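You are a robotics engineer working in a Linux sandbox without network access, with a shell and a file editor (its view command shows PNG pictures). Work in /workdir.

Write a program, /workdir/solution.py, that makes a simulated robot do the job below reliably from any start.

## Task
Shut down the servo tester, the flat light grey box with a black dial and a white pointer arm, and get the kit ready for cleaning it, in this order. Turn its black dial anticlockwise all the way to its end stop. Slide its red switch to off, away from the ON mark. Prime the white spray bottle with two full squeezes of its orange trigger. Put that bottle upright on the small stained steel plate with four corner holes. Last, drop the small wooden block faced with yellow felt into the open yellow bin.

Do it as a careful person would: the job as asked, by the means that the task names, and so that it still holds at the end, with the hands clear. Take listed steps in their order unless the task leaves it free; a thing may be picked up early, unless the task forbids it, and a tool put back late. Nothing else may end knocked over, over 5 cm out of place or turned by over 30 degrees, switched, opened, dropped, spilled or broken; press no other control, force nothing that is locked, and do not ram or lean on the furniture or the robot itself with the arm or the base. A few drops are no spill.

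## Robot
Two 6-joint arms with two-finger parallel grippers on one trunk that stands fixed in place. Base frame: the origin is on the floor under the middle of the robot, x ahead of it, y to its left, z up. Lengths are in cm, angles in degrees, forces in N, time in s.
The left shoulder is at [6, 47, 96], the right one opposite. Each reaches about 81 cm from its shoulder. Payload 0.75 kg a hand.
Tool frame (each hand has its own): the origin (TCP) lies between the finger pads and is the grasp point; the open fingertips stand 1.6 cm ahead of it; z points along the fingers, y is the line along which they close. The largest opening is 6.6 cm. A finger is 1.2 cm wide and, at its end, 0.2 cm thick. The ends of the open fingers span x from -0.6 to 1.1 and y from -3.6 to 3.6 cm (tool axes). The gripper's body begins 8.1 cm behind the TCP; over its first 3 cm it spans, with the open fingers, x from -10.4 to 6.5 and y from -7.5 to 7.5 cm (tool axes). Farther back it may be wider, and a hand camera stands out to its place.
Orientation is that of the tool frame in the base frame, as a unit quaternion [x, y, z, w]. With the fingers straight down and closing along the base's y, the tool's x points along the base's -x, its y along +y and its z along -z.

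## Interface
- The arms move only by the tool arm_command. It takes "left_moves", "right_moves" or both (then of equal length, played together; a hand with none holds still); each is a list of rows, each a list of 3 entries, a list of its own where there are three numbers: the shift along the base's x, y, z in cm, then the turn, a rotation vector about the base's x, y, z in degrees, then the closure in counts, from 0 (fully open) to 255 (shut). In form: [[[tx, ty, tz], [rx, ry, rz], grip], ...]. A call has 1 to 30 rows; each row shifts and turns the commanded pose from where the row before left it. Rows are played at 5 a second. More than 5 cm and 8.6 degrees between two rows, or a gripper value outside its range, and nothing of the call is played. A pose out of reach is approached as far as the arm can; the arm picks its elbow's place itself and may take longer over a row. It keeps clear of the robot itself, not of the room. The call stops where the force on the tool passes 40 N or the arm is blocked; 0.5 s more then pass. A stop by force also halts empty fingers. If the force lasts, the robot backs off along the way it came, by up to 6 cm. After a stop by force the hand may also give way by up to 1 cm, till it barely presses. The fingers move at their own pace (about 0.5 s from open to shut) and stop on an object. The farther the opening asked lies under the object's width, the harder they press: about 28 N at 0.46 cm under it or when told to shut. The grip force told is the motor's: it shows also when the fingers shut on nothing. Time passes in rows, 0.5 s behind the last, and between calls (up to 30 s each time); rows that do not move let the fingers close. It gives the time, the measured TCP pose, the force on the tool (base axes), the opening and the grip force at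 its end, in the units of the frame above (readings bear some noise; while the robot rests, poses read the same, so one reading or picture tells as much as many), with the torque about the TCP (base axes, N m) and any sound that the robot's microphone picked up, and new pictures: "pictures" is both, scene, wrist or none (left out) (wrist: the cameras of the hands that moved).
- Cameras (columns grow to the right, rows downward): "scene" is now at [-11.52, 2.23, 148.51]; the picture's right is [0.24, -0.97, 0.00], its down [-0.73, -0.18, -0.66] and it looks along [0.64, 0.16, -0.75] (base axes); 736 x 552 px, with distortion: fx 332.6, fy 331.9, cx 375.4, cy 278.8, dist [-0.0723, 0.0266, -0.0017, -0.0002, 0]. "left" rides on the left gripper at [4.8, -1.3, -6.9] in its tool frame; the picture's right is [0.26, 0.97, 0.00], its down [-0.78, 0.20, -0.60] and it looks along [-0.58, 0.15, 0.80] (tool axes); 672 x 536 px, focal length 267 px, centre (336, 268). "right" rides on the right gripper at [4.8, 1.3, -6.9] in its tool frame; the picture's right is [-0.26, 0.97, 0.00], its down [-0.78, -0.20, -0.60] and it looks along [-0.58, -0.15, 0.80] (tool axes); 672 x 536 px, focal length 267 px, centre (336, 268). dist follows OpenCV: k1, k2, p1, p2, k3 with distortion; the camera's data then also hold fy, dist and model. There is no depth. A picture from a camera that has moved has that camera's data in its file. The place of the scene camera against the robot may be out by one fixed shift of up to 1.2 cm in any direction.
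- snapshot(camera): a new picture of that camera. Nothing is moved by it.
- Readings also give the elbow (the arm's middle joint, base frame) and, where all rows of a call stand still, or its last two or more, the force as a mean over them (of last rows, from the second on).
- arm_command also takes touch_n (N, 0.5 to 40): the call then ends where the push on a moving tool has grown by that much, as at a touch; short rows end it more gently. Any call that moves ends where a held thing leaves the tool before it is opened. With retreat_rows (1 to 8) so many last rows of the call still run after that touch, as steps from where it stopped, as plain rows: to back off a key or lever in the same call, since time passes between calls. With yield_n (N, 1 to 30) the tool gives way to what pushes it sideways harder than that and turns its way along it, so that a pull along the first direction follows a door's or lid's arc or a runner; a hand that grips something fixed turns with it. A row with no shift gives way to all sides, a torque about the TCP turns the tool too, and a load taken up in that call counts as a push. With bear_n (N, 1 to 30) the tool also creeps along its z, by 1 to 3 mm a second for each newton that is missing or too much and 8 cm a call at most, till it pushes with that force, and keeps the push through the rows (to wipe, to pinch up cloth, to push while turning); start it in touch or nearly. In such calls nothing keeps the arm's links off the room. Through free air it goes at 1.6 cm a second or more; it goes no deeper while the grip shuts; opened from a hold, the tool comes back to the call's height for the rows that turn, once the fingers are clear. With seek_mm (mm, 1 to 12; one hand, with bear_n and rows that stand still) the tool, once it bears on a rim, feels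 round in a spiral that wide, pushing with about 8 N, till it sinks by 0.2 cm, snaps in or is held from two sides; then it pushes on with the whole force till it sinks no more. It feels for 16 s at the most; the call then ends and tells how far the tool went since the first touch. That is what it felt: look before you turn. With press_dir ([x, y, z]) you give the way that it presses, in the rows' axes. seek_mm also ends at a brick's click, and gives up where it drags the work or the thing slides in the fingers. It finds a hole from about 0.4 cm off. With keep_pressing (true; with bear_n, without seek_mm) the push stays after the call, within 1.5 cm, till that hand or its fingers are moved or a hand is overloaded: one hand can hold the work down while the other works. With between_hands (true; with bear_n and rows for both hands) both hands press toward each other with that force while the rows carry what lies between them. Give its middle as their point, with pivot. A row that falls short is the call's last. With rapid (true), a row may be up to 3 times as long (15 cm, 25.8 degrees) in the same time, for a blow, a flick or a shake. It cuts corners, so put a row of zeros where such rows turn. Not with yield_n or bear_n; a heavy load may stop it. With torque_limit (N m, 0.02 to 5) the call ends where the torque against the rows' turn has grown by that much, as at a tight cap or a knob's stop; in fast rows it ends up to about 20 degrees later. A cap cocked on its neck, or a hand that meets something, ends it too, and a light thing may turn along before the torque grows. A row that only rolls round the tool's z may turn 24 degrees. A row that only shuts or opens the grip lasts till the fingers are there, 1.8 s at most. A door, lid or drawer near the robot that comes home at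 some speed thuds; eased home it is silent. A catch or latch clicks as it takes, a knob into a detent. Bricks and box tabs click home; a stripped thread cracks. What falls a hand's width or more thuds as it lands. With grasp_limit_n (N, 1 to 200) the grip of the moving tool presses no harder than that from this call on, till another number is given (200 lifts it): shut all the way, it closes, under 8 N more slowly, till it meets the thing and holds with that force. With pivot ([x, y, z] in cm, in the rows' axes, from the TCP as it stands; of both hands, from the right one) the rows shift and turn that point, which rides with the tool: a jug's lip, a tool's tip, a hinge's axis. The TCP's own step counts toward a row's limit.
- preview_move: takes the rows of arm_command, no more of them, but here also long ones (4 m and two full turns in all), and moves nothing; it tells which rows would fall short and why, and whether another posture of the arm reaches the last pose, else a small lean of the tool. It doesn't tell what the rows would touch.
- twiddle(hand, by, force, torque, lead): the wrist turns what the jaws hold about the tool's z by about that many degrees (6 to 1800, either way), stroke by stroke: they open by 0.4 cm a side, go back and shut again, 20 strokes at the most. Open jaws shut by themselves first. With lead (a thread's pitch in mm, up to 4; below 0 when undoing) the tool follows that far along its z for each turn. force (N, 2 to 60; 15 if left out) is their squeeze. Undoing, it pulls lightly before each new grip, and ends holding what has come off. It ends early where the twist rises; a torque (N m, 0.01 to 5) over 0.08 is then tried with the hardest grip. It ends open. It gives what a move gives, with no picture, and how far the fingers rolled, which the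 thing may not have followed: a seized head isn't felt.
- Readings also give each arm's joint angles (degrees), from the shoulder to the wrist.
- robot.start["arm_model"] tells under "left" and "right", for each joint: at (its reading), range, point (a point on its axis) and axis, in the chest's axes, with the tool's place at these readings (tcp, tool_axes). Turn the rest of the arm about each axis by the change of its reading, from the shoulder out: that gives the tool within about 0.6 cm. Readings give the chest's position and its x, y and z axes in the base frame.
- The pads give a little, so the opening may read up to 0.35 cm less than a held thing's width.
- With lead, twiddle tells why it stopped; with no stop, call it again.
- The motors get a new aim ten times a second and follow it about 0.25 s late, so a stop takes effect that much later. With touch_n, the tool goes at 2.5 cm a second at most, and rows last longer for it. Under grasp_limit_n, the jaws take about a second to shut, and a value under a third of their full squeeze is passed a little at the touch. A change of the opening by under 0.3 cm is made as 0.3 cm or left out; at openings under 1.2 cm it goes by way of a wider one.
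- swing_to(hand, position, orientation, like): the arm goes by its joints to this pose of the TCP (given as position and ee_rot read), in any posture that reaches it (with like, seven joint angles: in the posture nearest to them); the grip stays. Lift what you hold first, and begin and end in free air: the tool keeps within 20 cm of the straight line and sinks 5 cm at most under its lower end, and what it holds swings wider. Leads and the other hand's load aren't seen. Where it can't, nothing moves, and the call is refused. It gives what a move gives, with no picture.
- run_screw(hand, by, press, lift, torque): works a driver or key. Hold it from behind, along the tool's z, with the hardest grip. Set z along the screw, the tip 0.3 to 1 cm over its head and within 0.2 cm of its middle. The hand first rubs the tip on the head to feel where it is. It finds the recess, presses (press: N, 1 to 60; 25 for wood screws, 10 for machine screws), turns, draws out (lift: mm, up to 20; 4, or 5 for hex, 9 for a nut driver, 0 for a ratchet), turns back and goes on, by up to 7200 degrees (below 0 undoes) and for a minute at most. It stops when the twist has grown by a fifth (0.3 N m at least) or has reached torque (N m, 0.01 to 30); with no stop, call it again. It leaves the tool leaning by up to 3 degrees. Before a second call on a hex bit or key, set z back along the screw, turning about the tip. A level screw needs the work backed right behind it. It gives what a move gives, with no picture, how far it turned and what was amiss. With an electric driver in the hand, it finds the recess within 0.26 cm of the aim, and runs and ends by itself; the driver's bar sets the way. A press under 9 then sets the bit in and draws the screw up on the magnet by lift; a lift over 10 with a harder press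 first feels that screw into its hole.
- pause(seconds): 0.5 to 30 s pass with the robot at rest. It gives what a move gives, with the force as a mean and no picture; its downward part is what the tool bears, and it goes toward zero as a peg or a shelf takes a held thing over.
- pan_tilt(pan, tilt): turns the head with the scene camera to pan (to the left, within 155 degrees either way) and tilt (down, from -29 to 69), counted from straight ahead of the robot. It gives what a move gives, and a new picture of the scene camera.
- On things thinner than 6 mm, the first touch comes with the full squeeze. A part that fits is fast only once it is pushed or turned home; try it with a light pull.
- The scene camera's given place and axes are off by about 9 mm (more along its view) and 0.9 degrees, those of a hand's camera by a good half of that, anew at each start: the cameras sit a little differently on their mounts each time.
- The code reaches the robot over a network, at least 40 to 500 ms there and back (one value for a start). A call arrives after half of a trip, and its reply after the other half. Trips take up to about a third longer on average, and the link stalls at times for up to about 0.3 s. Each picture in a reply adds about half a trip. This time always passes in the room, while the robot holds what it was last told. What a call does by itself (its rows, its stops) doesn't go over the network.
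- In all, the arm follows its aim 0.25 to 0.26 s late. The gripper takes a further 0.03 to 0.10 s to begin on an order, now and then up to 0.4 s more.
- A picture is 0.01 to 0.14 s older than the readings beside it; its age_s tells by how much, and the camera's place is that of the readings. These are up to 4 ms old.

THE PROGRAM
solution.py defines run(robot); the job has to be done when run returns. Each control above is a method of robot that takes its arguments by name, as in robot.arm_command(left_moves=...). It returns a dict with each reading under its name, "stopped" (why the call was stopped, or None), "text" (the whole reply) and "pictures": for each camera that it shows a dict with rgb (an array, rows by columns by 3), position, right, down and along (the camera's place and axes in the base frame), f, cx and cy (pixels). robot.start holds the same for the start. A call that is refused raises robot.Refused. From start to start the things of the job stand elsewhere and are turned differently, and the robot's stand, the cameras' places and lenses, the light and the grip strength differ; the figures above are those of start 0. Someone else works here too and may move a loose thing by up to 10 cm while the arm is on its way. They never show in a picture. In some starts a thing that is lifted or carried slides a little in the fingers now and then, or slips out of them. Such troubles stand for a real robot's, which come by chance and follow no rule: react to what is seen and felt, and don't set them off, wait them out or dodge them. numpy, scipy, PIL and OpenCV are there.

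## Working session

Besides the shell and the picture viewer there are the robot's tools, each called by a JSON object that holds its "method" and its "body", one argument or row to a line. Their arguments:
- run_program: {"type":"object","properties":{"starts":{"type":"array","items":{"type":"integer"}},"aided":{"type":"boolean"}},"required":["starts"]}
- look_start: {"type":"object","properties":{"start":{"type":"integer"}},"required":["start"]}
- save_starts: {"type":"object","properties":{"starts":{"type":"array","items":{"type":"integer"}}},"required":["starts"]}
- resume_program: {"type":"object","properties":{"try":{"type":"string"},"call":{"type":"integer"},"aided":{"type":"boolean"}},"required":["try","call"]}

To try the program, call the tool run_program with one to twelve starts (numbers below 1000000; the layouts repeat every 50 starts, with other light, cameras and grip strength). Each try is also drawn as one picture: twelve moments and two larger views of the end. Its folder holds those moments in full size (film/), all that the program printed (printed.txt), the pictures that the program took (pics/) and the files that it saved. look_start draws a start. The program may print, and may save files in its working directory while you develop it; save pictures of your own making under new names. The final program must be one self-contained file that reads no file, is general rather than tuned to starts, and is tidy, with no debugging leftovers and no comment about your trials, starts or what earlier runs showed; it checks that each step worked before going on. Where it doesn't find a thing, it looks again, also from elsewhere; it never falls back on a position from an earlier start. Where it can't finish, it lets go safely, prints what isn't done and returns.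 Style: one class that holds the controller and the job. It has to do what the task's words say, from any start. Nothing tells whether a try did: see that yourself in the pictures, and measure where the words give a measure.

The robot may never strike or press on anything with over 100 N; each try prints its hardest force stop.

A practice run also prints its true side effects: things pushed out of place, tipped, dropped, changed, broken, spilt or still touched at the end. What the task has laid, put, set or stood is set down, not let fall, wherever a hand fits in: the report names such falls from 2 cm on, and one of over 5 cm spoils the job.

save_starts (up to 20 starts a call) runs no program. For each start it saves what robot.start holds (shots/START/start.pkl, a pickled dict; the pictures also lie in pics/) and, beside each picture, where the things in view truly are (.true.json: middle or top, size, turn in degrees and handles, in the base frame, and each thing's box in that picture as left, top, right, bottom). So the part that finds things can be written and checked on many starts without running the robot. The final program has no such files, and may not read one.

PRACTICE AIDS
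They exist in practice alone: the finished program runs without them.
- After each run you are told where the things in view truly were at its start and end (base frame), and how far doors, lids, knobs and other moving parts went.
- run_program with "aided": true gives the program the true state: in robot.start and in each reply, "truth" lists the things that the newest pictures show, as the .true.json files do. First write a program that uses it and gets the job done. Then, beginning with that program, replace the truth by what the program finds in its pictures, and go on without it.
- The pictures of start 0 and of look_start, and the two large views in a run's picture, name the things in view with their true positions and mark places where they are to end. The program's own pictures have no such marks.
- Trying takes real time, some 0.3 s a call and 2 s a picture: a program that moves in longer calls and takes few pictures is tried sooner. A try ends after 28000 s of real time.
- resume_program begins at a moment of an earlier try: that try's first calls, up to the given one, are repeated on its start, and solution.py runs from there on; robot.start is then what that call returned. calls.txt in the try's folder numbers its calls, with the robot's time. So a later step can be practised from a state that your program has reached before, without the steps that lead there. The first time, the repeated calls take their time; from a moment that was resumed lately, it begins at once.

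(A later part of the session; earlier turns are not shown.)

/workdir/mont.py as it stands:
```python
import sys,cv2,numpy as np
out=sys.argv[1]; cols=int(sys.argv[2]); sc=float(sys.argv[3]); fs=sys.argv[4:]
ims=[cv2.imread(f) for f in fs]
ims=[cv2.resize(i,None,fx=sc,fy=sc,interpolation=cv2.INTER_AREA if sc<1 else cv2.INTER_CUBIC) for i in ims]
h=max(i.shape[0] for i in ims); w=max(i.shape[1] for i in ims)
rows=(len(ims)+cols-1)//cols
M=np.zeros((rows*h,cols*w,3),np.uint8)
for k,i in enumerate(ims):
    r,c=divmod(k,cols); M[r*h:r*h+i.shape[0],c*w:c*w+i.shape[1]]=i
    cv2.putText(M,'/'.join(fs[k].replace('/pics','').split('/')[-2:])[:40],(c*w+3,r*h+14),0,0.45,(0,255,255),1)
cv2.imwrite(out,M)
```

```bash
cd /workdir && cat src/d_steps.py
```

```text
    # ------------------------------------------------------------ carrying

    def plan_bottle(self, goals):
        """Take the bottle by its neck, clear of the trigger, to one of the goals (cost, pose)."""
        start, options = self.bottle.pose, []
        grasps = [*product(range(-90, 91, 15), (60, 75, 88)), *product((170, 180, -170), [88])]
        for (heading, lean), (cost, goal) in product(grasps, goals):
            grasp = grasp_at((0, 0, NECK_Z), heading, lean, 0.2)
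            if all(abs(bearing((pose @ grasp)[:2, 2])) < 115 for pose in (start, goal)):
                options.append(option(cost + abs(lean - 80) / 40 + (heading / 180) ** 2, grasp,
                                      raised(start, HOVER), raised(goal, HOVER), goal))
        return self.plan(self.bottle, options)

    def plan_block(self, goals, askew=(0,)):
        """Take the block from above, across its width, to one of the goals (cost, pose)."""
        start, options = self.block.pose, []
        grasps = [(lean / 60 + (angle / 15) ** 2,
                   grasp_at((0, 0, BLOCK_GRIP_Z + (lean > 50) * 0.3), side + angle, lean, 0.6))
                  for side, angle, lean in product((0, 180), askew, (0, 15, 30, 40, 48, 56))]
        for (cost, goal), detour in product(goals, (0, 8)):
            stations = raised(start, HOVER), shift(-detour, 0, 4) @ between(start, goal, 0.4), raised(goal, 5), goal
            options += [option(cost + effort + detour / 20, grasp, *stations) for effort, grasp in grasps]
        return self.plan(self.block, options)

    def pick_up(self, plan):
        """Grasp the bottle or the block."""
        bottle = plan.thing is self.bottle
        opening = 4.8 if bottle and abs(plan.grasp[0, 1]) > 0.6 else OPEN_GAP
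        least, most = (1.7, 3.3) if bottle else (3.4, 5.9)
        self.approach(plan, opening)
        hand, thing = plan.hand, plan.thing
        self.close_in(plan)
        self.pinch(hand, 200, least, most)
        hand.weight = BOTTLE_WEIGHT * bottle
        hand.load = Record(thing=thing, grasp=inv(thing.pose) @ hand.pose @ hand.skew, planned=plan.grasp,
                           origin=thing.pose, height=thing.pose[2, 3], opening=opening, least=least)

    def carry(self, hand, *stations, pace=1.5):
        """Move what the hand holds through the stations, and see that it is still held."""
        load = hand.load
        try:
            self.move(hand, *(station @ load.grasp for station in stations), pace=pace)
        finally:
            load.thing.pose = hand.pose @ hand.skew @ inv(load.grasp)
        if hand.gap < load.least:
            raise RuntimeError(f'the {load.thing.name} has slipped out')

    def lift(self, hand, level):
        """Raise what the hand holds till it truly is that high above where it stood."""
        load = hand.load
        goal = raised(load.thing.pose, load.height + level - load.thing.pose[2, 3])
        for _ in range(3):
            if load.thing.pose[2, 3] < goal[2, 3] - 0.4:
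                self.carry(hand, goal, pace=0.8)

    def bring(self, hand, goal):
        """Carry to the goal, or to that place but turned a little; gives the pose that was taken.

        The joints' friction can pass for a stop, so it is tried once more, higher and slower.
        """
        try:
            self.lift(hand, HOVER)
            stations = self.route(hand, goal)
            self.carry(hand, *stations)
        except RuntimeError:
            if hand.gap < hand.load.least:
                raise
            self.lift(hand, HOVER + 1.3)
            stations = self.route(hand, raised(goal, 1))
            stations.append(raised(stations[-1], -1))
            self.carry(hand, *stations, pace=0.7)
        return stations[-1]

    def route(self, hand, goal):
        """Stations that take what the hand holds to the goal, as low as the things on the way allow."""
        load = hand.load
        thing, start, routes = load.thing, load.thing.pose, []
        others = [other for other in self.things if other not in (thing, self.plate)]
        way = goal[:3, 3] - start[:3, 3]
        side = np.cross(way, (0, 0, 1)) / max(norm(way[:2]), 1e-3)
        turns = (0, -7, 7, -15, 15, -25, 25)
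        for level, aside, angle in product(BENCH_Z + np.array([0, 5.5, 8]), (0, -4, 4, -8, 8, -13, 13), turns):
            end = about(goal[:3, 3], turn('z', angle)) @ goal
            stations = [raised(pose, max(0, level - pose[2, 3]))
                        for pose in (start, shift(aside * side) @ between(start, end, 0.5), end)] + [end]
            postures = self.course(hand, [station @ load.grasp for station in stations], 3)
            path = links(hand, postures)[1] @ hand.skew @ inv(load.grasp)
            miss = norm(step_between(path[-1], end)[0])
            if smooth(postures) and miss < 3:
                room = min(distance(corners(thing, path), others).min(), self.clearance(hand, postures, thing))
                cost = (level - BENCH_Z) / 3 + abs(aside) / 10 + abs(angle) / 12 + miss ** 2
                routes.append((cost + max(0, 3 - room) ** 2 + strain(postures).max() ** 6, stations))
        if not routes:
            raise RuntimeError('no way to carry it there')
        return min(routes, key=lambda route: route[0])[1]

    def peer_past_load(self, hand, thing):
        """Shift what the hand holds sideways if it hides the thing from the hand's camera."""
        view, held = self.hand_view(hand), hand.load.thing

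        def worth(way):
            pixels = project(view, apply(inv(view.pose), corners(thing, thing.pose)[:, :3] - way))
            postures = self.course(hand, [shift(way) @ hand.pose @ hand.skew], 3)
            risk = max(0, 3 - self.clearance(hand, postures, held)) + max(0, strain(postures).max() - 0.9)
            return min(np.mean(sample(view.hidden, pixels) == 0), 0.15) - norm(way) / 100 - risk / 10

        way = max(product((0, -3, 3, -6, 6), (0, -3, 3, -6, 6), [0]), key=worth)
        if any(way):
            self.carry(hand, shift(way) @ held.pose)

    def transfer(self, plan):
        """Pick the thing up and set it down at the plan's last station."""
        self.pick_up(plan)
        hand, goal = plan.hand, shift(self.drift - plan.drift) @ plan.stations[-1]
        goal = raised(self.bring(hand, raised(goal, HOVER)), -HOVER)
        self.look_at_load(hand)
        for level in (1.8, 1.2):
            self.carry(hand, raised(goal, level), pace=0.8)
        self.set_down(hand, goal)

    # ------------------------------------------------------------ making room

    def is_bare(self, points):
        view = self.bench.view
        return sample(self.bench.likeness, project(view, apply(inv(view.pose), points))) > 0.1

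    def is_free(self, thing, pose, margin):
        """Whether the thing could stand there on the bare bench, with a margin round its foot."""
        points = corners(thing, np.eye(4))[:, :3]
        rim = points[points[:, 2] < 1] * (1, 1, 0)
        rim = rim * (1 + margin / norm(rim, axis=1, keepdims=True))
        foot = apply(pose, np.vstack([rim, 0.7 * rim, 0.35 * rim]))
        bare = self.is_bare(foot) | (norm(foot - thing.pose[:3, 3], axis=1) < 5.5)
        others = [other for other in self.things if other is not thing]
        return bare.mean() > 0.98 and distance(np.insert(foot, 3, 0.5, axis=1), others) > 0

    def removals(self, thing):
        """Plans for carrying the thing to free places."""
        spots = bench_grid(1.5)
        away = norm(spots - thing.pose[:3, 3], axis=1)
        spots = spots[(away < 28) & (self.is_bare(spots) | (away < 3))]
        goals = (shift(self.rng.choice(spots)) @ turn('z', bearing(thing.pose[:2, 0]) + change)
                 for change in self.rng.uniform(-100, 100, 5000))
        for goal in islice((goal for goal in goals if self.is_free(thing, goal, 1.8)), 700):
            cramped = not self.is_free(thing, goal, 3.5)
            goal = [(norm(goal - thing.pose) / 30 + 0.8 * cramped, goal)]
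            yield self.plan_bottle(goal) if thing is self.bottle else self.plan_block(goal, (0, -12, 12, -22, 22))

    def make_room(self, planner, *movers):
        """If the planner's plan is awkward or missing, move one of the movers so that it gets better.

        Tells whether something was moved.
        """
        plan = planner()
        limit = plan.cost if plan else np.inf
        for mover in movers:
            if limit < AWKWARD + 2 * self.moved_aside.count(mover.name) or mover.merit < mover.sure:
                continue
            ways = []
            for first in self.removals(mover):
                second = first and first.cost < limit and self.suppose(mover, first.stations[-1], planner)
                if second and first.cost + second.cost < limit:
                    ways.append((first.cost + second.cost, first))
                if len(ways) == 14:
                    break
            if ways:
                self.transfer(min(ways, key=lambda way: way[0])[1])
                self.moved_aside.append(mover.name)
                return True
        return False

    # ------------------------------------------------------------ the steps
    # A step gives True once it has seen its result, and else is run again.

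    def plan_dial(self):
        return self.plan(self.tester, [
            option(lean / 50 + (stroke < 90), grasp_at(DIAL, heading, lean, 0.75),
                   *(self.tester.pose @ about(DIAL, turn('z', share * stroke)) for share in (0.5, 1)))
            for heading, lean, stroke in product(range(-180, 180, 15), (0, 12, 24, 36), (90, 46))])

    def turn_dial(self):
        self.survey(self.tester, self.bottle)
        if self.make_room(self.plan_dial, self.bottle):
            return False
        plan = required(self.plan_dial())
        view = self.approach(plan, 4.2)
        hand, tester = plan.hand, self.tester
        mark = dial_mark(view, inv(view.pose) @ tester.pose)
        if mark is None:
            raise RuntimeError('the mark on the dial does not show')
        stroke = min(bearing((inv(plan.origin) @ plan.stations[-1])[:2, 0]), max(wrap(DIAL_STOP - mark), 0) + 9)
        self.close_in(plan)
        self.pinch(hand, 8, 1.7, 2.7)
        # The hand's skew stems from the arm and doesn't turn with the wrist, so it is put down to the tester.
        held = inv(tester.pose) @ hand.pose @ hand.skew
        tester.pose, hand.skew = hand.pose @ inv(held), np.eye(4)
        arc = [tester.pose @ about(DIAL, turn('z', angle)) @ held for angle in np.linspace(0, stroke, 19)]
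        # The tester is light: pressed down, it stays put while the dial turns.
        self.move(hand, *(raised(pose, -1) for pose in arc), raised(arc[-1], -0.5), pace=4)
        self.grip(hand, 4.2)
        self.move(hand, backed(hand.pose @ hand.skew, 4))
        self.grip(hand, OPEN_GAP)
        self.doubt[6:, 6:] += HAND_DOUBT
        view = self.look(hand, tester, (0.5, 0.5, 0, 0, 0, 4))
        mark = dial_mark(view, inv(view.pose) @ tester.pose)
        return mark is not None and abs(mark - DIAL_STOP) < 5

    def plan_switch(self):
        """Pinch the knob squarely, as the tester turns into line with the fingers."""
        knob, options = np.r_[SWITCH_ON[:2], SWITCH_TOP], []
        for side, askew, lean in product(range(0, 360, 90), (0, -8, 8), (0, 12, 24, 36)):
            depth = 1.6 - (0.38 - 0.5 * np.sin(np.radians(lean))) / np.cos(np.radians(lean))
            options.append(option(lean / 50 + abs(askew) / 8, grasp_at(knob, side + askew, lean, depth),
                                  self.tester.pose @ shift(-SWITCH_TRAVEL)))
        return self.plan(self.tester, options)

    def switch_off(self):
        self.survey(self.tester, self.bottle)
        if self.make_room(self.plan_switch, self.bottle):
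            return False
        plan = required(self.plan_switch())
        view = self.approach(plan, 3.2)
        hand, tester = plan.hand, self.tester
        slid = switch_travel(view, inv(view.pose) @ tester.pose, self.rng) or 0.0
        if slid < 0.85 * SWITCH_TRAVEL:
            plan.grasp = shift(-slid) @ plan.grasp
            self.close_in(plan)
            self.pinch(hand, 200, 0.7, 2.1)
            start, toward_on = hand.pose @ hand.skew, tester.pose[:3, 0]
            if self.slides:
                # A slide that fails drags the whole tester along; it is pushed back first.
                start = shift((slid + 1.2) * toward_on) @ start
                self.move(hand, start, pace=0.3)
                tester.pose, slid = shift(1.2 * toward_on) @ tester.pose, 0.0
            self.slides += 1
            end = shift((slid - SWITCH_TRAVEL - 0.4) * toward_on) @ start
            self.move(hand, start, start, start, end, pace=0.3, press=min(6 + 3 * self.slides, 15))
            self.move(hand, end)
            self.grip(hand, 3.2)
            self.move(hand, backed(hand.pose @ hand.skew, 4))
        self.grip(hand, OPEN_GAP)
        tester.parts = tester_model(SWITCH_TRAVEL)
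        view = self.look(hand, tester, (0.5, 0.5, 0, 0, 0, 4))
        slid = switch_travel(view, inv(view.pose) @ tester.pose, self.rng) or 0.0
        tester.parts = tester_model(slid)
        if slid < 0.85 * SWITCH_TRAVEL:
            raise RuntimeError('the switch is not at off')
        return True

    def plan_trigger(self):
        """Span neck and trigger from the side, with the fingers' upper edges at TRIGGER_TOP."""
        options = []
        for side, lean in product((-90, 90), (55, 65, 75, 88)):
            edge = (1 + 0.6 * np.cos(np.radians(lean))) / np.sin(np.radians(lean))
            grasp = grasp_at((TRIGGER_OPEN, 0, TRIGGER_TOP - edge), side, lean, 0.4)
            if abs(bearing((self.bottle.pose @ grasp)[:2, 2])) < 115:
                options.append(option(abs(lean - 85) / 25, grasp))
        return self.plan(self.bottle, options)

    def prime_bottle(self):
        bottle = self.bottle
        self.survey(bottle)
        if self.make_room(self.plan_trigger, bottle):
            return False
        plan = required(self.plan_trigger())
        # The open fingers barely clear neck and trigger. They come in below the collar, nearer to the round
        # neck than to the flat trigger, and they leave below the trigger, centred on the neck.
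        grasp, aside = plan.grasp, (0.15, 0.35, 0)[len(self.failed_plans) % 3]
        plan.grasp = shift(aside, 0, -0.45) @ grasp
        self.approach(plan, OPEN_GAP)
        hand, start, forward = plan.hand, bottle.pose @ grasp, bottle.pose[:3, 0]
        self.close_in(plan)
        hand.way_out = shift(-0.2, 0, -1.7) @ grasp, shift(-TRIGGER_OPEN, 0, -2.4) @ grasp
        self.settle(hand, start)
        stages = [shift(share * (TRIGGER_SHUT - TRIGGER_OPEN) * forward) @ start for share in (0.1, 0.5, 1, 1, 1)]
        while self.squeezes < 2:
            heard = self.move(hand, *stages, openings=[5.7, 5.1, 4.4, 0, 0])
            full = 'click' in heard or 4 < hand.gap < 4.9
            self.squeezes += full
            self.move(hand, *stages[1::-1], start, openings=[5.1, 5.7, OPEN_GAP])
            if not full:
                raise RuntimeError('the trigger did not go all the way')
            self.settle(hand, start, 0.2)
        return True

    def on_plate(self, tolerance):
        """Whether the bottle stands that near to the plate's middle; lengthwise there is more room."""
        if self.plate.pose is None or self.bottle.pose is None:
            return False
        return (abs(inv(self.plate.pose) @ self.bottle.pose)[:2, 3] < (tolerance + 1.2, tolerance)).all()

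    def plan_placing(self):
        """Aim at the plate's middle or, if that is hard to reach, a little toward one of the shoulders."""
        plate, own, goals = self.plate.pose, bearing(self.bottle.pose[:2, 0]), []
        nearer = [apply(inv(plate), [shoulder(hand)])[0, :2] / 25 for hand in self.hands]
        for offset, change in product(np.clip([(0, 0), *nearer], (-2, -1), (2, 1)), range(-120, 121, 20)):
            across = abs(wrap(own + change - bearing(plate[:2, 0]), 180))
            goal = shift(*(plate @ shift(*offset))[:2, 3], BENCH_Z + PLATE_TOP) @ turn('z', own + change)
            if distance(corners(self.bottle, goal), [self.block]) > 0.5:
                goals.append((abs(change) / 150 + across / 150 + 2.5 * offset.any(), goal))
        return self.plan_bottle(goals)

    def place_bottle(self):
        bottle, block = self.bottle, self.block
        # What the first survey finds only from a hand, the second one places more truly.
        for _ in range(2):
            self.survey(bottle, self.plate)
        if self.on_plate(2.2):
            return True
        if self.make_room(self.plan_placing, bottle, block):
            return False
        plan = required(self.plan_placing())
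        # On the plate the bottle may bar the way to the block; then the block is moved aside first.
        waiting = self.bin.merit and not self.block_taken and block.name not in self.moved_aside
        if not (waiting and self.make_room(lambda: self.suppose(bottle, plan.stations[-1], self.plan_drop), block)):
            self.transfer(plan)
        return False

    def keep_bottle(self):
        self.survey(self.bottle, self.plate)
        return self.on_plate(3) or self.place_bottle()

    def plan_drop(self):
        """Hold the block in the mouth of the bin, tipped if that eases the arm."""
        goals = []
        for side, skew, tip, pitch in product((0, 180), (0, -10, 10), (0, -14, 14, -28, 28), (0, -20, 20)):
            pose = turn('z', side + skew) @ about((0, 0, 1.85), turn('y', pitch) @ turn('x', tip))
            level = BIN_RIM + 2.1 - BLOCK_GRIP_Z + 2.7 * abs(np.sin(np.radians(tip)))
            goals.append(((abs(skew) + abs(tip) + abs(pitch)) / 20, self.bin.pose @ raised(pose, level)))
        return self.plan_block(goals)

    def sight_bin(self):
        """Whether the block was let go over the bin, doesn't lie beside it, and shows in it from near."""
        block, box = self.block, self.bin
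        if norm((block.pose - box.pose)[:2, 3]) > 9:
            return False
        self.survey(box)
        inside = norm((block.pose - box.pose)[:2, 3]) < 4
        if block.merit > (0 if inside else block.sure):
            return inside
        plan = self.plan(box, [option(lean / 50, grasp_at((0, 0, BIN_RIM), heading, lean, 0))
                               for heading, lean in product(range(0, 360, 30), (0, 20, 40))])
        view = self.approach(required(plan), OPEN_GAP, stops=[7])
        return bin_filled(view, inv(view.pose) @ box.pose, FELT_PALENESS)

    def drop_block(self):
        block, box = self.block, self.bin
        if self.block_taken and self.sight_bin():
            return True
        self.block_taken = False
        if not self.keep_bottle():
            return False
        self.survey(block, box)
        if self.make_room(self.plan_drop, block):
            return False
        plan = self.plan_drop()
        if not plan and self.make_room(self.plan_drop, self.bottle):
            return False
        in_bin = inv(box.pose) @ required(plan).stations[-1]
        self.pick_up(plan)
        hand = plan.hand
        self.block_taken = True
        self.bring(hand, raised(box.pose @ in_bin, 5))
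        self.look_at_load(hand)
        self.peer_past_load(hand, box)
        self.first_look(hand, box)
        # The fingers stay above the rim: opened inside the bin, they would jam in it.
        tool = in_bin @ hand.load.grasp
        tool = raised(tool, BIN_RIM + 1.1 - apply(tool, list(product((-0.6, 1.1), (-3, 3), [1.6])))[:, 2].min())
        self.settle(hand, raised(box.pose @ tool, 2), 0.25)
        self.look(hand, box)
        self.settle(hand, box.pose @ tool, 0.25)
        self.release(hand, 5.5)
        self.move(hand, raised(hand.pose @ hand.skew, 4))
        self.grip(hand, OPEN_GAP)
        block.pose, block.merit = box.pose, 0.0
        view = self.look(hand, box, (0.5, 0.5, 0, 0, 0, 4), least_score=0.4)
        return bin_filled(view, inv(view.pose) @ box.pose, WOOD_PALENESS)


def run(robot):
    Job(robot).run()
```

View /workdir/runs/044_start39/film.png

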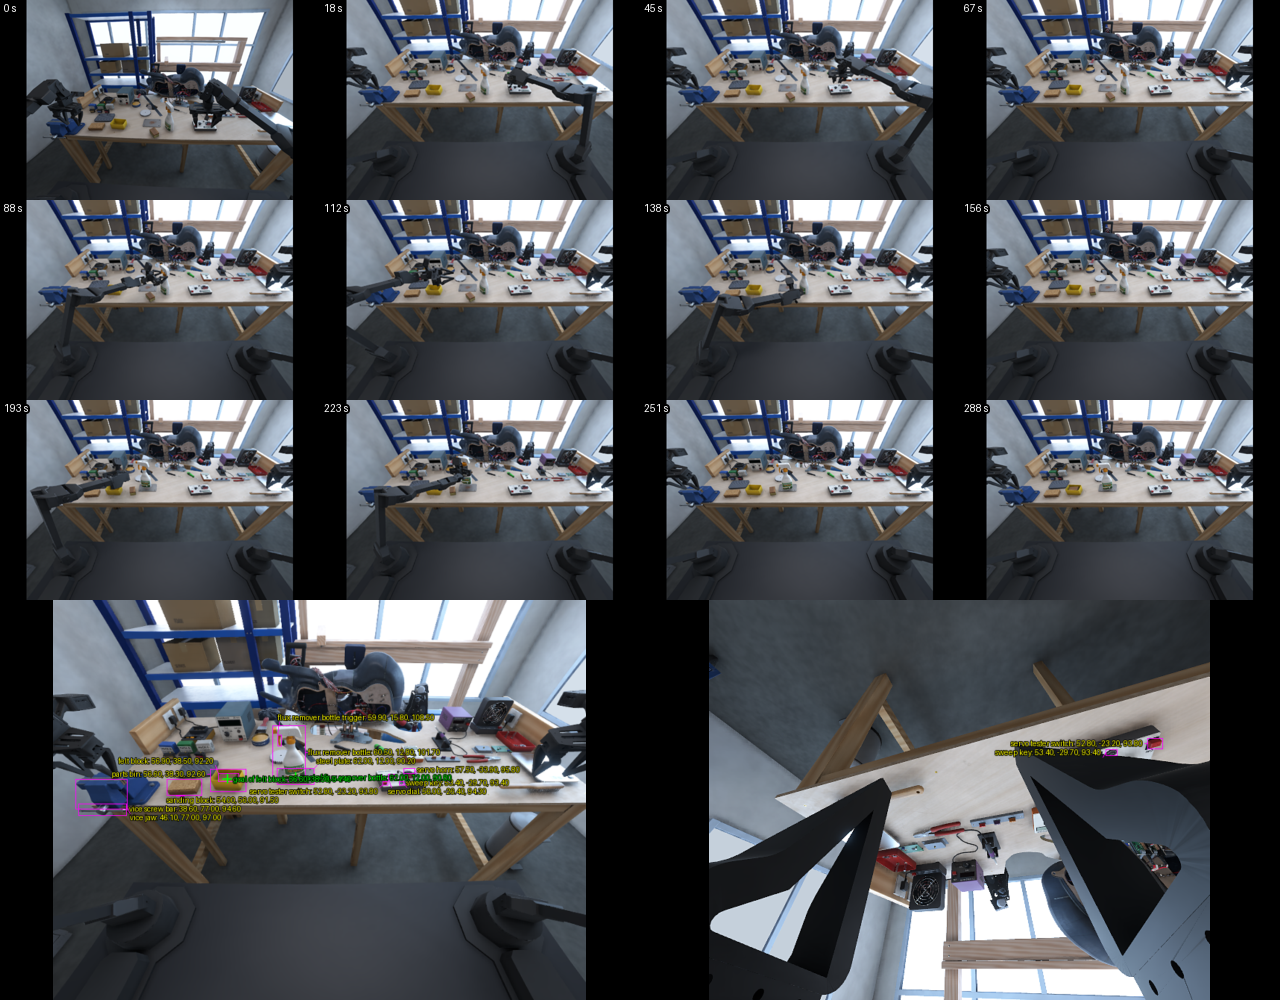

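```bash
cd /workdir && ls runs/044_start39/pics runs/044_start39/film && wc -l runs/044_start39/calls.txt && cat src/c_job.py
```

```text
runs/044_start39/film:
00_0s.png
01_18s.png
02_45s.png
03_67s.png
04_88s.png
05_112s.png
06_138s.png
07_156s.png
08_193s.png
09_223s.png
10_251s.png
11_288s.png

runs/044_start39/pics:
000_left.json
000_left.png
000_right.json
000_right.png
000_scene.json
000_scene.png
004_scene.json
004_scene.png
005_scene.json
005_scene.png
010_right.json
010_right.png
013_right.json
013_right.png
016_right.json
016_right.png
031_right.json
031_right.png
036_scene.json
036_scene.png
040_right.json
040_right.png
044_right.json
044_right.png
046_right.json
046_right.png
062_right.json
062_right.png
067_scene.json
067_scene.png
074_left.json
074_left.png
078_left.json
078_left.png
080_left.json
080_left.png
108_left.json
108_left.png
111_left.json
111_left.png
114_left.json
114_left.png
116_left.json
116_left.png
118_left.json
118_left.png
125_scene.json
125_scene.png
126_scene.json
126_scene.png
132_left.json
132_left.png
135_left.json
135_left.png
138_left.json
138_left.png
148_left.json
148_left.png
159_scene.json
159_scene.png
160_scene.json
160_scene.png
166_left.json
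166_left.png
170_left.json
170_left.png
172_left.json
172_left.png
182_left.json
182_left.png
188_left.json
188_left.png
191_left.json
191_left.png
193_left.json
193_left.png
195_left.json
195_left.png
202_scene.json
202_scene.png
203_scene.json
203_scene.png
209_left.json
209_left.png
213_left.json
213_left.png
216_left.json
216_left.png
229_left.json
229_left.png
234_left.json
234_left.png
237_left.json
237_left.png
240_left.json
240_left.png
242_left.json
242_left.png
248_scene.json
248_scene.png
249_scene.json
249_scene.png
250_scene.json
250_scene.png
251_scene.json
251_scene.png
255_left.json
255_left.png
258_left.json
258_left.png
260_left.json
260_left.png
269_left.json
269_left.png
270_left.json
270_left.png
271_left.json
271_left.png
273_left.json
273_left.png
280_left.json
280_left.png
284_scene.json
284_scene.png
253 runs/044_start39/calls.txt
# ---------------------------------------------------------------- the job

STANDOFF = 12
PARK = (28, 52, 119)
DIAL_STOP = 60
SWITCH_TOP = 4.0
PLATE_TOP, BIN_RIM = 0.5, 5.2
TRIGGER_OPEN, TRIGGER_SHUT, TRIGGER_TOP = 1.48, 0.8, 16.7
NECK_Z, BLOCK_GRIP_Z = 15.1, 2.7
WOOD_PALENESS, FELT_PALENESS = 0.36, 0.55
HOVER = 2.5
BOTTLE_WEIGHT = 7
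ATTEMPTS = 20
AWKWARD = 4.5

# Covariances: of a thing found from afar, of the hand against its readings, and their growth in a move.
# The hand's error is mostly a turn about the wrist.
WRIST_LEVER = np.eye(6)
WRIST_LEVER[[0, 1], [4, 3]] = np.radians([HAND, -HAND])
THING_DOUBT = np.diag([1.9, 1.9, 0.2, 0.3, 0.3, 7]) ** 2
HAND_DOUBT = WRIST_LEVER @ np.diag([0.8, 0.8, 0.8, 2.8, 2.8, 3.2]) ** 2 @ WRIST_LEVER.T
GROWING_DOUBT = block_diag(np.diag([0.12, 0.12, 0.02, 0.1, 0.1, 1]) ** 2, HAND_DOUBT / 25)


def grasp_at(point, heading, lean, depth, roll=0):
    """Tool pose that has the point in the middle of the pads, depth ahead of the TCP."""
    return tool_pose(point, heading, lean) @ turn('z', roll) @ shift(-0.28, 0, -depth)


def raised(pose, way):
    return shift(0, 0, way) @ pose


def backed(pose, way):
    return pose @ shift(0, 0, -way)


def option(cost, grasp, *stations):
    """A way to work on a thing: the tool's pose on it, and the poses that this frame then passes."""
    return Record(cost=cost, grasp=grasp, stations=stations)


def required(plan):
    if not plan:
        raise RuntimeError('no hand gets at it')
    return plan


def new_thing(name, parts, sure):
    """sure is the merit from which a find is trusted; wariness grows when a look from near does not bear it out."""
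    return Record(name=name, parts=parts, tumbled=[], sure=sure, pose=None, merit=0.0, trust=1.0, wariness=1.0)


def corners(thing, pose):
    """The corners of the thing at a pose (or at each of a stack), as balls of no size."""
    return np.insert(apply(pose, np.vstack([part.points for part in thing.parts])), 3, 0, axis=-1)


class Job:
    """Controller of both arms and the steps of the job. A RuntimeError is a setback: the step starts anew."""

    def __init__(self, robot):
        self.robot = robot
        self.rng = np.random.default_rng(0)
        self.hands = [Record(name=name, side=side, opening=OPEN_GAP, lead=np.zeros(6), skew=np.eye(4),
                             open_pictures=[], load=None, weight=0, engaged=False, way_out=None)
                      for name, side in (('right', 1), ('left', -1))]
        self.read(robot.start)
        self.head = robot.start['head pan, tilt']
        for hand in self.hands:
            view = view_of(robot.start['pictures'][hand.name])
            hand.mount = hand.given_mount = inv(hand.pose) @ view.pose
            self.calibrate(hand, view)
        self.bottle = new_thing('bottle', bottle_model(), 0.18)
        self.block = new_thing('block', block_model(), 0.35)
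        self.bin = new_thing('bin', bin_model(), 0.3)
        self.tester = new_thing('tester', tester_model(), 0.17)
        self.plate = new_thing('plate', plate_model(), 0.17)
        self.things = [self.bottle, self.block, self.bin, self.tester, self.plate]
        self.drift = np.zeros(3)
        self.landmark = None
        self.doubt = None
        self.bench = None
        self.latest_plan = None
        self.failed_plans, self.moved_aside = [], []
        self.slides = self.squeezes = 0
        self.block_taken = False

    def run(self):
        steps = [('turn the dial to its stop', self.turn_dial),
                 ('slide the switch to off', self.switch_off),
                 ('prime the bottle', self.prime_bottle),
                 ('put the bottle on the plate', self.place_bottle),
                 ('drop the block into the bin', self.drop_block),
                 ('see that the bottle still stands on the plate', self.keep_bottle)]
        for number, (name, step) in enumerate(steps):
            if not self.attempt(name, step):
                print('Not done:', '; '.join(name for name, _ in steps[number:]))
                return
        print('All done.')

    def attempt(self, name, step):
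        """Run a step until it reports that its result holds; the hands end clear in any case."""
        self.failed_plans, self.moved_aside, done = [], [], False
        for number in range(ATTEMPTS + 3):
            self.latest_plan = None
            try:
                self.withdraw()
                if done or number >= ATTEMPTS:
                    break
                done = step()
            except (RuntimeError, ValueError, ArithmeticError, self.robot.Refused) as setback:
                print(f'Setback ({name}): {setback}')
                if self.latest_plan:
                    self.failed_plans.append(self.latest_plan)
        return done

    # ------------------------------------------------------------ moving

    def read(self, reply):
        for hand in self.hands:
            hand.pose = shift(np.array(reply[hand.name + '_position']))
            hand.pose[:3, :3] = Rotation.from_quat(reply[hand.name + '_ee_rot']).as_matrix()
            hand.joints = np.delete(reply[hand.name + '_joint angles'], 2)
            hand.gap = reply[hand.name + '_finger_gap']

    def call(self, control, **arguments):
        reply = control(**arguments)
        self.read(reply)
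        if reply['stopped']:
            raise RuntimeError(reply['stopped'])
        return reply

    def play(self, hand, aims, openings, **options):
        """Send the steps between the aims as rows; gives the text of the replies."""
        rows = []
        for (a, b), opening in zip(pairwise(aims), openings):
            move, spin = step_between(a, b)
            count = int(max(norm(move) / 4.8, norm(spin) / 8.4)) + 1
            closure = int(np.clip(255 * (1 - opening / OPEN_GAP), 0, 255))
            rows += [[(move / count).tolist(), (spin / count).tolist(), closure]] * count
        return ' '.join(self.call(self.robot.arm_command, **{hand.name + '_moves': rows[i:i + 30]}, **options)['text']
                        for i in range(0, len(rows), 30))

    def grip(self, hand, opening, force=200):
        hand.opening = opening
        self.play(hand, [hand.pose] * 2, [opening], grasp_limit_n=force)

    def course(self, hand, goals, pace):
        """The postures that take the tool straight through the goals, as far as a heavy load allows."""
        flip = np.sign(hand.joints[4]) or 1
        path = straight([hand.pose] + [goal @ inv(hand.skew) for goal in goals], pace)
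        return solve(hand, spare_shoulder(hand, path, flip) if hand.weight else path, flip)

    def move(self, hand, *goals, pace=2.0, openings=None, press=0):
        """Lead the tool through the goals, allowing for the joints' sag and friction; press is a downward force."""
        postures = self.course(hand, goals, pace)
        if not smooth(postures):
            raise RuntimeError('the arm cannot follow this line')
        aims = [links(hand, postures[0] + hand.lead)[1]]
        for before, joints in pairwise(postures):
            low, high = leads(joints, hand.weight - press)
            hand.lead = np.clip(hand.lead + 12 * (joints - before), low, high)
            aims.append(links(hand, joints + hand.lead)[1])
        try:
            text = self.play(hand, aims, openings or [hand.opening] * len(aims))
        except RuntimeError:
            hand.lead = np.clip(0, *leads(hand.joints, hand.weight))
            raise
        hand.opening = openings[-1] if openings else hand.opening
        reached = solve(hand, hand.pose, np.sign(postures[-1, 4]))
        stuck = abs(reached - postures[0]) < 0.1
        hand.lead = np.clip(hand.lead + stuck * (postures[-1] - reached), low, high)
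        return text

    def settle(self, hand, goal, tolerance=0.12):
        for _ in range(4):
            miss, spin = step_between(hand.pose @ hand.skew, goal)
            if norm(miss) < tolerance and norm(spin) < 1:
                return
            self.move(hand, goal)
        if norm(step_between(hand.pose @ hand.skew, goal)[0]) > tolerance + 0.4:
            raise RuntimeError('the hand does not get to its place')

    def swing(self, hand, joints):
        pose = links(hand, joints)[1]
        self.call(self.robot.swing_to, hand=hand.name, position=pose[:3, 3].tolist(),
                  orientation=Rotation.from_matrix(pose[:3, :3]).as_quat().tolist(),
                  like=np.insert(joints, 2, 0).tolist())
        hand.lead = np.clip(joints - hand.joints, *leads(joints, 0))

    def free_way(self, hand, goal, least_spread):
        """Postures that lead to the goal, by a way round if the direct one comes too near anything."""
        def room(joints):
            balls = arm_balls(hand, joints)
            return np.min([distance(balls, self.things), height(balls) - 3, wrist_radius(joints) - 4,
                           joint_room(joints)], axis=0)

        start, shares = hand.joints, np.linspace(0, 1, 17)
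        wanted = np.minimum(6, np.minimum(room(start) + 15 * shares, room(goal) + 15 * shares[::-1])) - 1
        best, best_lack = None, np.inf
        for spread in np.linspace(least_spread, 40, 300):
            via = (start + goal) / 2 + spread * (self.rng.standard_normal(6) - (0, 0.5, 0, 0, 0, 0))
            postures = np.vstack([np.linspace(start, via, 9), np.linspace(via, goal, 9)[1:]])
            lack = (wanted - room(postures)).max()
            if lack < best_lack:
                best, best_lack = postures, lack
            if lack <= 0:
                break
        if best_lack > 2:
            raise RuntimeError('no free way')
        for number, joints in enumerate(best):
            far = abs(joints - hand.joints).max() > (8 if number == 8 and spread else 40)
            if number == 16 or far and abs(joints[4]) > 15:
                yield joints

    def travel(self, hand, goal):
        """Go through free air to a posture; if the robot refuses a way, another one is tried."""
        for least_spread in (0, 8, 15, 25):
            with suppress(self.robot.Refused):
                for joints in self.free_way(hand, goal, least_spread):
                    self.swing(hand, joints)
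                return
        raise RuntimeError('the arm finds no way there')

    def park(self, hand):
        goal = solve(hand, tool_pose(np.multiply(PARK, (1, -hand.side, 1)), 0, 15), 1)
        if abs(goal - hand.joints).max() > 8:
            self.travel(hand, goal)

    def set_down(self, hand, goal):
        """Lower what the hand holds to the goal, and on until it is borne."""
        load = hand.load
        for depth in (0.6, 1.2, 1.8):
            target = raised(goal, -depth) @ load.grasp
            self.move(hand, target, pace=0.5)
            if (hand.pose @ hand.skew)[2, 3] > target[2, 3] + 0.2:
                break
        self.release(hand, load.opening)
        load.thing.pose = hand.pose @ hand.skew @ inv(load.grasp)
        if load.thing is self.bottle:
            hand.way_out = raised(load.planned, -1.4), raised(load.planned, -1.7)

    def release(self, hand, opening):
        self.grip(hand, opening)
        hand.load, hand.weight = None, 0

    def put_back(self, hand):
        """Set what the hand holds down where it came from or, failing that, where it is."""
        load = hand.load
        origin, load.origin = load.origin, None
        if hand.gap < load.least:
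            self.release(hand, load.opening)
            if load.thing is self.block:
                self.block.tumbled = [block_model(roll) for roll in (0, 90, 180)]
        elif origin is None:
            self.set_down(hand, raised(load.thing.pose, load.height - load.thing.pose[2, 3]))
        else:
            self.set_down(hand, raised(self.bring(hand, raised(origin, HOVER)), -HOVER))

    def centre_on_bottle(self, hand, grasp):
        """Shift the tool to a place on the bottle, which is taken as upright about its neck; gives the way."""
        bottle, pose = self.bottle, hand.pose @ hand.skew
        seen = self.see_at_hand(hand, bottle, (0.5, 1, 0.6, 3, 4, 3))
        bottle.pose = shift(*(seen @ shift(0, 0, NECK_Z))[:2, 3], bottle.pose[2, 3]) @ turn('z', bearing(seen[:2, 0]))
        miss = (bottle.pose @ grasp - pose)[:3, 3]
        if norm(miss) > 0.45:
            self.move(hand, shift(miss) @ pose, pace=0.8)
        return norm(miss)

    def leave_bottle(self, hand):
        """Take the fingers off the bottle below its trigger. If it leans on one it is dragged, so it is watched."""
        (below, free), hand.way_out = hand.way_out, None
        self.centre_on_bottle(hand, below)
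        self.grip(hand, OPEN_GAP)
        for lower in (0, 0.4, 0.8):
            for _ in range(4):
                if self.centre_on_bottle(hand, raised(free, -lower)) < 0.45:
                    break
            pose = hand.pose @ hand.skew
            self.move(hand, backed(pose, 2.2), pace=0.8)
            seen = self.see_at_hand(hand, self.bottle, (0.5, 0.5, 1.5, 3, 4, 3))
            if norm(((seen - self.bottle.pose) @ shift(0, 0, NECK_Z))[:2, 3]) < 1.2:
                return
            self.move(hand, pose, pace=0.8)

    def back_out(self, hand):
        """Free the fingers from the work and draw them straight back, as far as the arm can."""
        if hand.way_out:
            self.leave_bottle(hand)
        pose, flip = hand.pose @ hand.skew, np.sign(hand.joints[4]) or 1
        for way in np.arange(STANDOFF, 2, -1.5):
            if smooth(solve(hand, straight([hand.pose, backed(hand.pose, way + 0.5)], 2), flip)):
                self.move(hand, backed(pose, 2), backed(pose, way))
                break
        hand.engaged = False

    def withdraw(self):
        """Let go safely of whatever is held and take both hands out of the way."""
        for hand in self.hands:
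            if hand.load:
                self.put_back(hand)
            elif hand.engaged and hand.opening < hand.gap - 0.3:
                self.grip(hand, hand.gap + 1.5)
            if hand.engaged:
                self.back_out(hand)
            self.park(hand)

    # ------------------------------------------------------------ seeing

    def picture(self, camera):
        return view_of(self.robot.snapshot(camera=camera)['pictures'][camera])

    def scene_view(self):
        view = self.picture('scene')
        view.pose = shift(self.drift) @ view.pose
        for hand in self.hands:
            balls = arm_balls(hand, hand.joints)
            centres = apply(inv(view.pose), balls[:, :3])
            for pixel, radius in zip(project(view, centres), (balls[:, 3] + 1) * view.focus[0] / centres[:, 2]):
                if radius > 0:
                    cv2.circle(view.hidden, pixel.astype(int).tolist(), int(radius), 1, -1)
        return view

    def calibrate(self, hand, view):
        """Learn how the camera truly sits on the hand from the open fingers' outline.

        In the mean of several pictures the fingers stay sharp while the background fades.
        """
        hand.open_pictures.append(view.log)
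        mean, fits = Record(**vars(view) | {'log': np.mean(hand.open_pictures, axis=0)}), []
        for depth in (-1.3, -0.45, 0.45, 1.3):
            seed = hand.given_mount @ shift(0, 0, depth)
            fit = locate(finger_model(hand.gap), mean, lambda state: inv(seed @ twist(state)),
                         np.diag([0.4, 0.4, 0.3, 0.5, 0.5, 0.5]) ** 2, self.rng)
            fits.append((fit.score, seed @ twist(fit.state)))
        hand.mount = max(fits, key=lambda fit: fit[0])[1]

    def hand_view(self, hand):
        """A picture of the hand's camera, placed by all that is known, with the fingers masked."""
        view = self.picture(hand.name)
        hand.pose = view.pose @ inv(hand.given_mount)
        if len(hand.open_pictures) < 6 and hand.gap > OPEN_GAP - 0.1:
            self.calibrate(hand, view)
        view.pose = hand.pose @ hand.skew @ hand.mount
        hide(view, finger_model(hand.gap), inv(hand.mount), 7)
        if hand.load:
            hide(view, hand.load.thing.parts, inv(hand.load.grasp @ hand.mount), 12)
        return view

    def views(self):
        """The scene from the head, then the bench from each hand in turn."""
        for pan, tilt in ((0, 45), (-20, 36)):
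            if abs(np.subtract(self.head, (pan, tilt))).max() > 2:
                self.head = self.call(self.robot.pan_tilt, pan=pan, tilt=tilt)['head pan, tilt']
            yield self.scene_view()
        for (x, y, heading), hand in product(((34, 16, 15), (44, 30, 60)), self.hands):
            self.travel(hand, solve(hand, tool_pose((x, -y * hand.side, 120), heading * hand.side, 20), 1))
            self.grip(hand, OPEN_GAP)
            view = self.hand_view(hand)
            self.park(hand)
            yield view

    def find(self, thing, view, maps):
        """Look for the thing where it last was and, if that leaves doubt, everywhere."""
        near, anywhere = [], []
        if thing.pose is not None:
            raise_by = PLATE_TOP * (thing is self.bottle and self.on_plate(4.5))
            standing = shift(*thing.pose[:2, 3], BENCH_Z + raise_by) @ turn('z', bearing(thing.pose[:2, 0]))
            near = [settle_on(thing.parts, view, maps, standing @ turn('z', change), self.rng, 4)
                    for change in ((0, -35, 35) if thing is self.bottle else [0])]
        if thing.trust == 1 or all(fit.merit < 1.2 * thing.sure for fit in near):
            anywhere = [search(parts, view, maps, self.rng) for parts in thing.tumbled or [thing.parts]]
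        for fit in near:
            fit.merit *= thing.trust
        fit = max(near + anywhere, key=lambda fit: fit.merit)
        if fit.merit > max(thing.merit, 0.6 * thing.sure):
            thing.pose, thing.parts, thing.merit = fit.pose, fit.parts, fit.merit
            hide(view, thing.parts, inv(view.pose) @ fit.seeming, 1)
            if thing is self.plate and thing.trust == 1 and fit.seen < 0.7:
                # A half hidden plate fits in several ways.
                thing.merit = 0.7 * thing.sure

    def survey(self, *needed):
        """Find all things anew, looking from further places while a needed one is in doubt."""
        for thing in self.things:
            covered = thing is self.plate and self.on_plate(4.5)
            thing.trust, thing.merit = 1.0 if thing.merit < thing.sure else 2.5 if covered else 1.5, 0.0
        for number, view in enumerate(self.views()):
            maps = likeness(view)
            for thing in self.things:
                if thing.merit < thing.sure * thing.wariness:
                    self.find(thing, view, maps)
            if number == 0:
                self.bench = Record(view=view, likeness=maps['bench'])
                self.use_landmark()
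            if all(thing.merit >= thing.sure * thing.wariness for thing in needed):
                break
        for thing in needed:
            if not thing.merit:
                raise RuntimeError(f'the {thing.name} is not to be seen')

    def use_landmark(self):
        """Learn the scene camera's error from a thing that a hand has just seen from near."""
        if self.landmark and self.landmark.thing.merit:
            error = self.landmark.position - self.landmark.thing.pose[:3, 3]
            if norm(error) < 7:
                self.correct_scene(error)
        self.landmark = None

    def correct_scene(self, error, but=None):
        correction = shift(error[0], error[1])
        self.drift = self.drift + correction[:3, 3]
        self.bench.view.pose = correction @ self.bench.view.pose
        for thing in self.things:
            if thing is not but and thing.pose is not None:
                thing.pose = correction @ thing.pose

    def look(self, hand, thing, loose=None, least_score=0.24):
        """Fit the thing in the hand's picture, and with it the hand's skew against its readings.

        loose gives how far the thing may have been pushed since the last look; without it, the other
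        things are put right along with this one. Gives the picture, truly placed.
        """
        view = self.hand_view(hand)
        if loose is not None:
            self.doubt[:6, :6] += np.diag(np.square(loose))

        def place(state):
            camera = hand.pose @ hand.skew @ twist(state[..., 6:]) @ hand.mount
            return inv(camera) @ thing.pose @ twist(state[..., :6])

        fit = locate(thing.parts, view, place, self.doubt, self.rng, 18)
        if fit.score < 0.4:
            fit = max(fit, locate(thing.parts, view, place, self.doubt, self.rng, 36), key=lambda fit: fit.score)
        if fit.score < least_score or fit.seen < 0.07:
            thing.merit, thing.wariness = 0.0, min(1.25 * thing.wariness, 2)
            raise RuntimeError(f'the {thing.name} is not where it was')
        error = thing.pose[:3, :3] @ fit.state[:3]
        thing.pose, hand.skew = thing.pose @ twist(fit.state[:6]), hand.skew @ twist(fit.state[6:])
        if norm(error) > 3.5:
            self.landmark = Record(thing=thing, position=thing.pose[:3, 3])
            raise RuntimeError(f'the {thing.name} is {norm(error):.0f} cm from where it seemed to be')
        if loose is None:
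            self.correct_scene(error, but=thing)
        self.doubt = fit.cov + GROWING_DOUBT
        view.pose = hand.pose @ hand.skew @ hand.mount
        return view

    def first_look(self, hand, thing):
        """Look at a thing that is known only from the scene picture."""
        self.doubt = block_diag(THING_DOUBT * thing.wariness ** 2, HAND_DOUBT)
        self.look(hand, thing, least_score=max(0.24, 0.32 - 0.012 * len(self.failed_plans)))
        thing.wariness = 1.0

    def see_at_hand(self, hand, thing, loose):
        """The pose of a thing between the fingers, which may have given way by loose (tool axes)."""
        view, tool = self.picture(hand.name), hand.pose @ hand.skew
        hide(view, finger_model(hand.gap), inv(hand.mount), 7)
        held = inv(tool) @ thing.pose
        fit = locate(thing.parts, view, lambda state: inv(hand.mount) @ twist(state) @ held,
                     np.diag(loose) ** 2, self.rng, 24)
        return tool @ twist(fit.state) @ held if fit.score > 0.3 else thing.pose

    def look_at_load(self, hand):
        """See how the thing now lies between the fingers."""
        thing = hand.load.thing
        thing.pose = self.see_at_hand(hand, thing, (0.4, 0.15, 0.4, 1.5, 6, 1.5))
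        hand.load.grasp = inv(thing.pose) @ hand.pose @ hand.skew

    # ------------------------------------------------------------ planning

    def clearance(self, hand, postures, thing):
        """Least distance of the arm to the bench and to all things but the one that it works on."""
        balls = arm_balls(hand, postures)
        body, fingers = balls[..., :-FINGER_BALLS, :], balls[..., -FINGER_BALLS:, :]
        others = [other for other in self.things if other is not thing]
        tall = [other for other in others if other is self.bottle]
        return np.min([distance(body, others), distance(fingers, tall), height(body) + 1])

    def plan(self, thing, options):
        """The best of the options, with the hand and the first posture for it, or None if none is feasible."""
        options = list(options)
        if not options:
            return None
        keys = np.array([[thing.pose, *choice.stations] @ choice.grasp for choice in options])
        keys = np.concatenate([backed(keys[:, :1], STANDOFF), keys, backed(keys[:, -1:], 8)], axis=1)
        balls = GRIPPER_BALLS[-FINGER_BALLS:]
        fingers = np.insert(apply(keys[:, 1], balls[:, :3]), 3, balls[:, 3], axis=-1)
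        beside = distance(fingers, [other for other in self.things if other not in (thing, self.plate)])
        costs = [choice.cost for choice in options] + 2 * (1.5 - beside).clip(0) ** 2
        plans, heavy = [], thing is self.bottle and bool(options[0].stations)
        for hand, flip in product(self.hands, (1, -1)):
            postures = solve(hand, keys, flip)
            worst = strain(postures).max(1)
            first, last = postures[:, 1, 1], postures[:, -2, 1]
            rise = (first + np.maximum(1.5, first / 8 - 1) - last).clip(0) * (heavy & (first > EASY_LIFT - 2))
            again = sum(np.exp(-(norm(postures[:, 0] - failed.start, axis=1) / 40) ** 2)
                        for failed in self.failed_plans if failed.hand is hand)
            total = costs + worst ** 2 + worst ** 3 + worst ** 10 + rise ** 2 / 2 + 0.8 * again
            plans += [Record(cost=total[i], hand=hand, flip=flip, poses=keys[i], thing=thing, origin=thing.pose,
                             grasp=options[i].grasp, stations=options[i].stations, drift=self.drift)
                      for i in np.flatnonzero((worst < 1.15) & (rise < 3))]
        best = None
        for plan in sorted(plans, key=lambda plan: plan.cost):
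            if best and plan.cost >= best.cost:
                break
            postures = solve(plan.hand, straight(plan.poses, 4), plan.flip)
            worst = strain(postures).max()
            if worst < 1.15 and smooth(postures):
                room = self.clearance(plan.hand, postures, thing)
                plan.cost += 0.1 * max(0, 6 - room) ** 2 + 3 * max(0, 2.5 - room) + 20 * max(0, worst - 1)
                plan.start = postures[0]
                if room > 0.7 and not (best and plan.cost >= best.cost):
                    best = plan
        return best

    def suppose(self, thing, pose, planner):
        """What the planner gives with the thing at another pose."""
        true_pose, thing.pose = thing.pose, pose
        plan = planner()
        thing.pose = true_pose
        return plan

    def approach(self, plan, opening, stops=(7, 3.5)):
        """Bring the open fingers before the thing, steering by the hand's camera."""
        hand, thing, self.latest_plan = plan.hand, plan.thing, plan
        self.grip(hand, OPEN_GAP)
        self.travel(hand, plan.start)
        hand.skew = np.eye(4)
        self.first_look(hand, thing)
        hand.opening, hand.engaged = opening, True
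        self.settle(hand, backed(thing.pose @ plan.grasp, STANDOFF - 1), 0.6)
        for way in stops:
            self.settle(hand, backed(thing.pose @ plan.grasp, way), 0.3)
            view = self.look(hand, thing)
        return view

    def close_in(self, plan):
        for way in (2.2, 0):
            self.settle(plan.hand, backed(plan.thing.pose @ plan.grasp, way))

    def pinch(self, hand, force, least, most):
        self.grip(hand, 0, force)
        self.call(self.robot.pause, seconds=0.5)
        if not least < hand.gap < most:
            raise RuntimeError(f'the fingers shut to {hand.gap:.1f} cm, which is not what they should hold')
```

```bash
cd /workdir && rm -f m.png && python3 mont.py m.png 4 0.6 runs/044_start39/pics/0{10,13,16,31,40,44,46,62}_right.png && ls dev && cat dev/sw.py | head -40
```

```text
__pycache__
c1.pkl
c2.pkl
crop.py
edit.py
exp.py
fing0.py
hook.py
kin.py
lib.py
looks.pkl
pnp0.py
scores.py
sw.py
t_119.py
t_119b.py
t_124.py
t_arm.py
t_bare.py
t_bin.py
t_bot.py
t_bot0.py
t_bundle.py
t_col.py
t_collect.py
t_crop.py
t_dbg.py
t_depth.py
t_depth2.py
t_fing.py
t_fing2.py
t_first.py
t_fit.py
t_lag.py
t_lag2.py
t_looks.py
t_m.py
t_m2.py
t_m3.py
t_maps.py
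t_mark.py
t_mount.py
t_mount2.py
t_mount3.py
t_mount4.py
t_mount5.py
t_pl.py
t_pl2.py
t_plan.py
t_rest.py
t_search.py
t_tab.py
t_tester.py
t_vant.py
t_vant2.py
vis.py
zoom.py
import re,glob,sys
for f in sorted(glob.glob('runs/0[3-9]*/log.txt')):
    if int(f[5:8])<int(sys.argv[1]): continue
    t=open(f).read()
    for seg in re.split(r'== slide',t.split('== prime')[0])[1:]:
        p=re.search(r'cost ([\d.]+) heading (-?\d+) lean (\d+)',seg); g=re.search(r'pinch gap ([\d.]+)',seg); s=re.findall(r'switch_travel ([-\d.e]+)',seg); m=re.search(r'slow move miss (\[.*?\])',seg)
        d=re.findall(r'look tester.*? d \[\s*([-\d.]+)\s+([-\d.]+)',seg)
        if g: print(f[5:-8],'h',p[2],'lean',p[3],'gap',g[1],'slid %.2f'%float(s[-1]),'d',d[-1],m and m[1])
```

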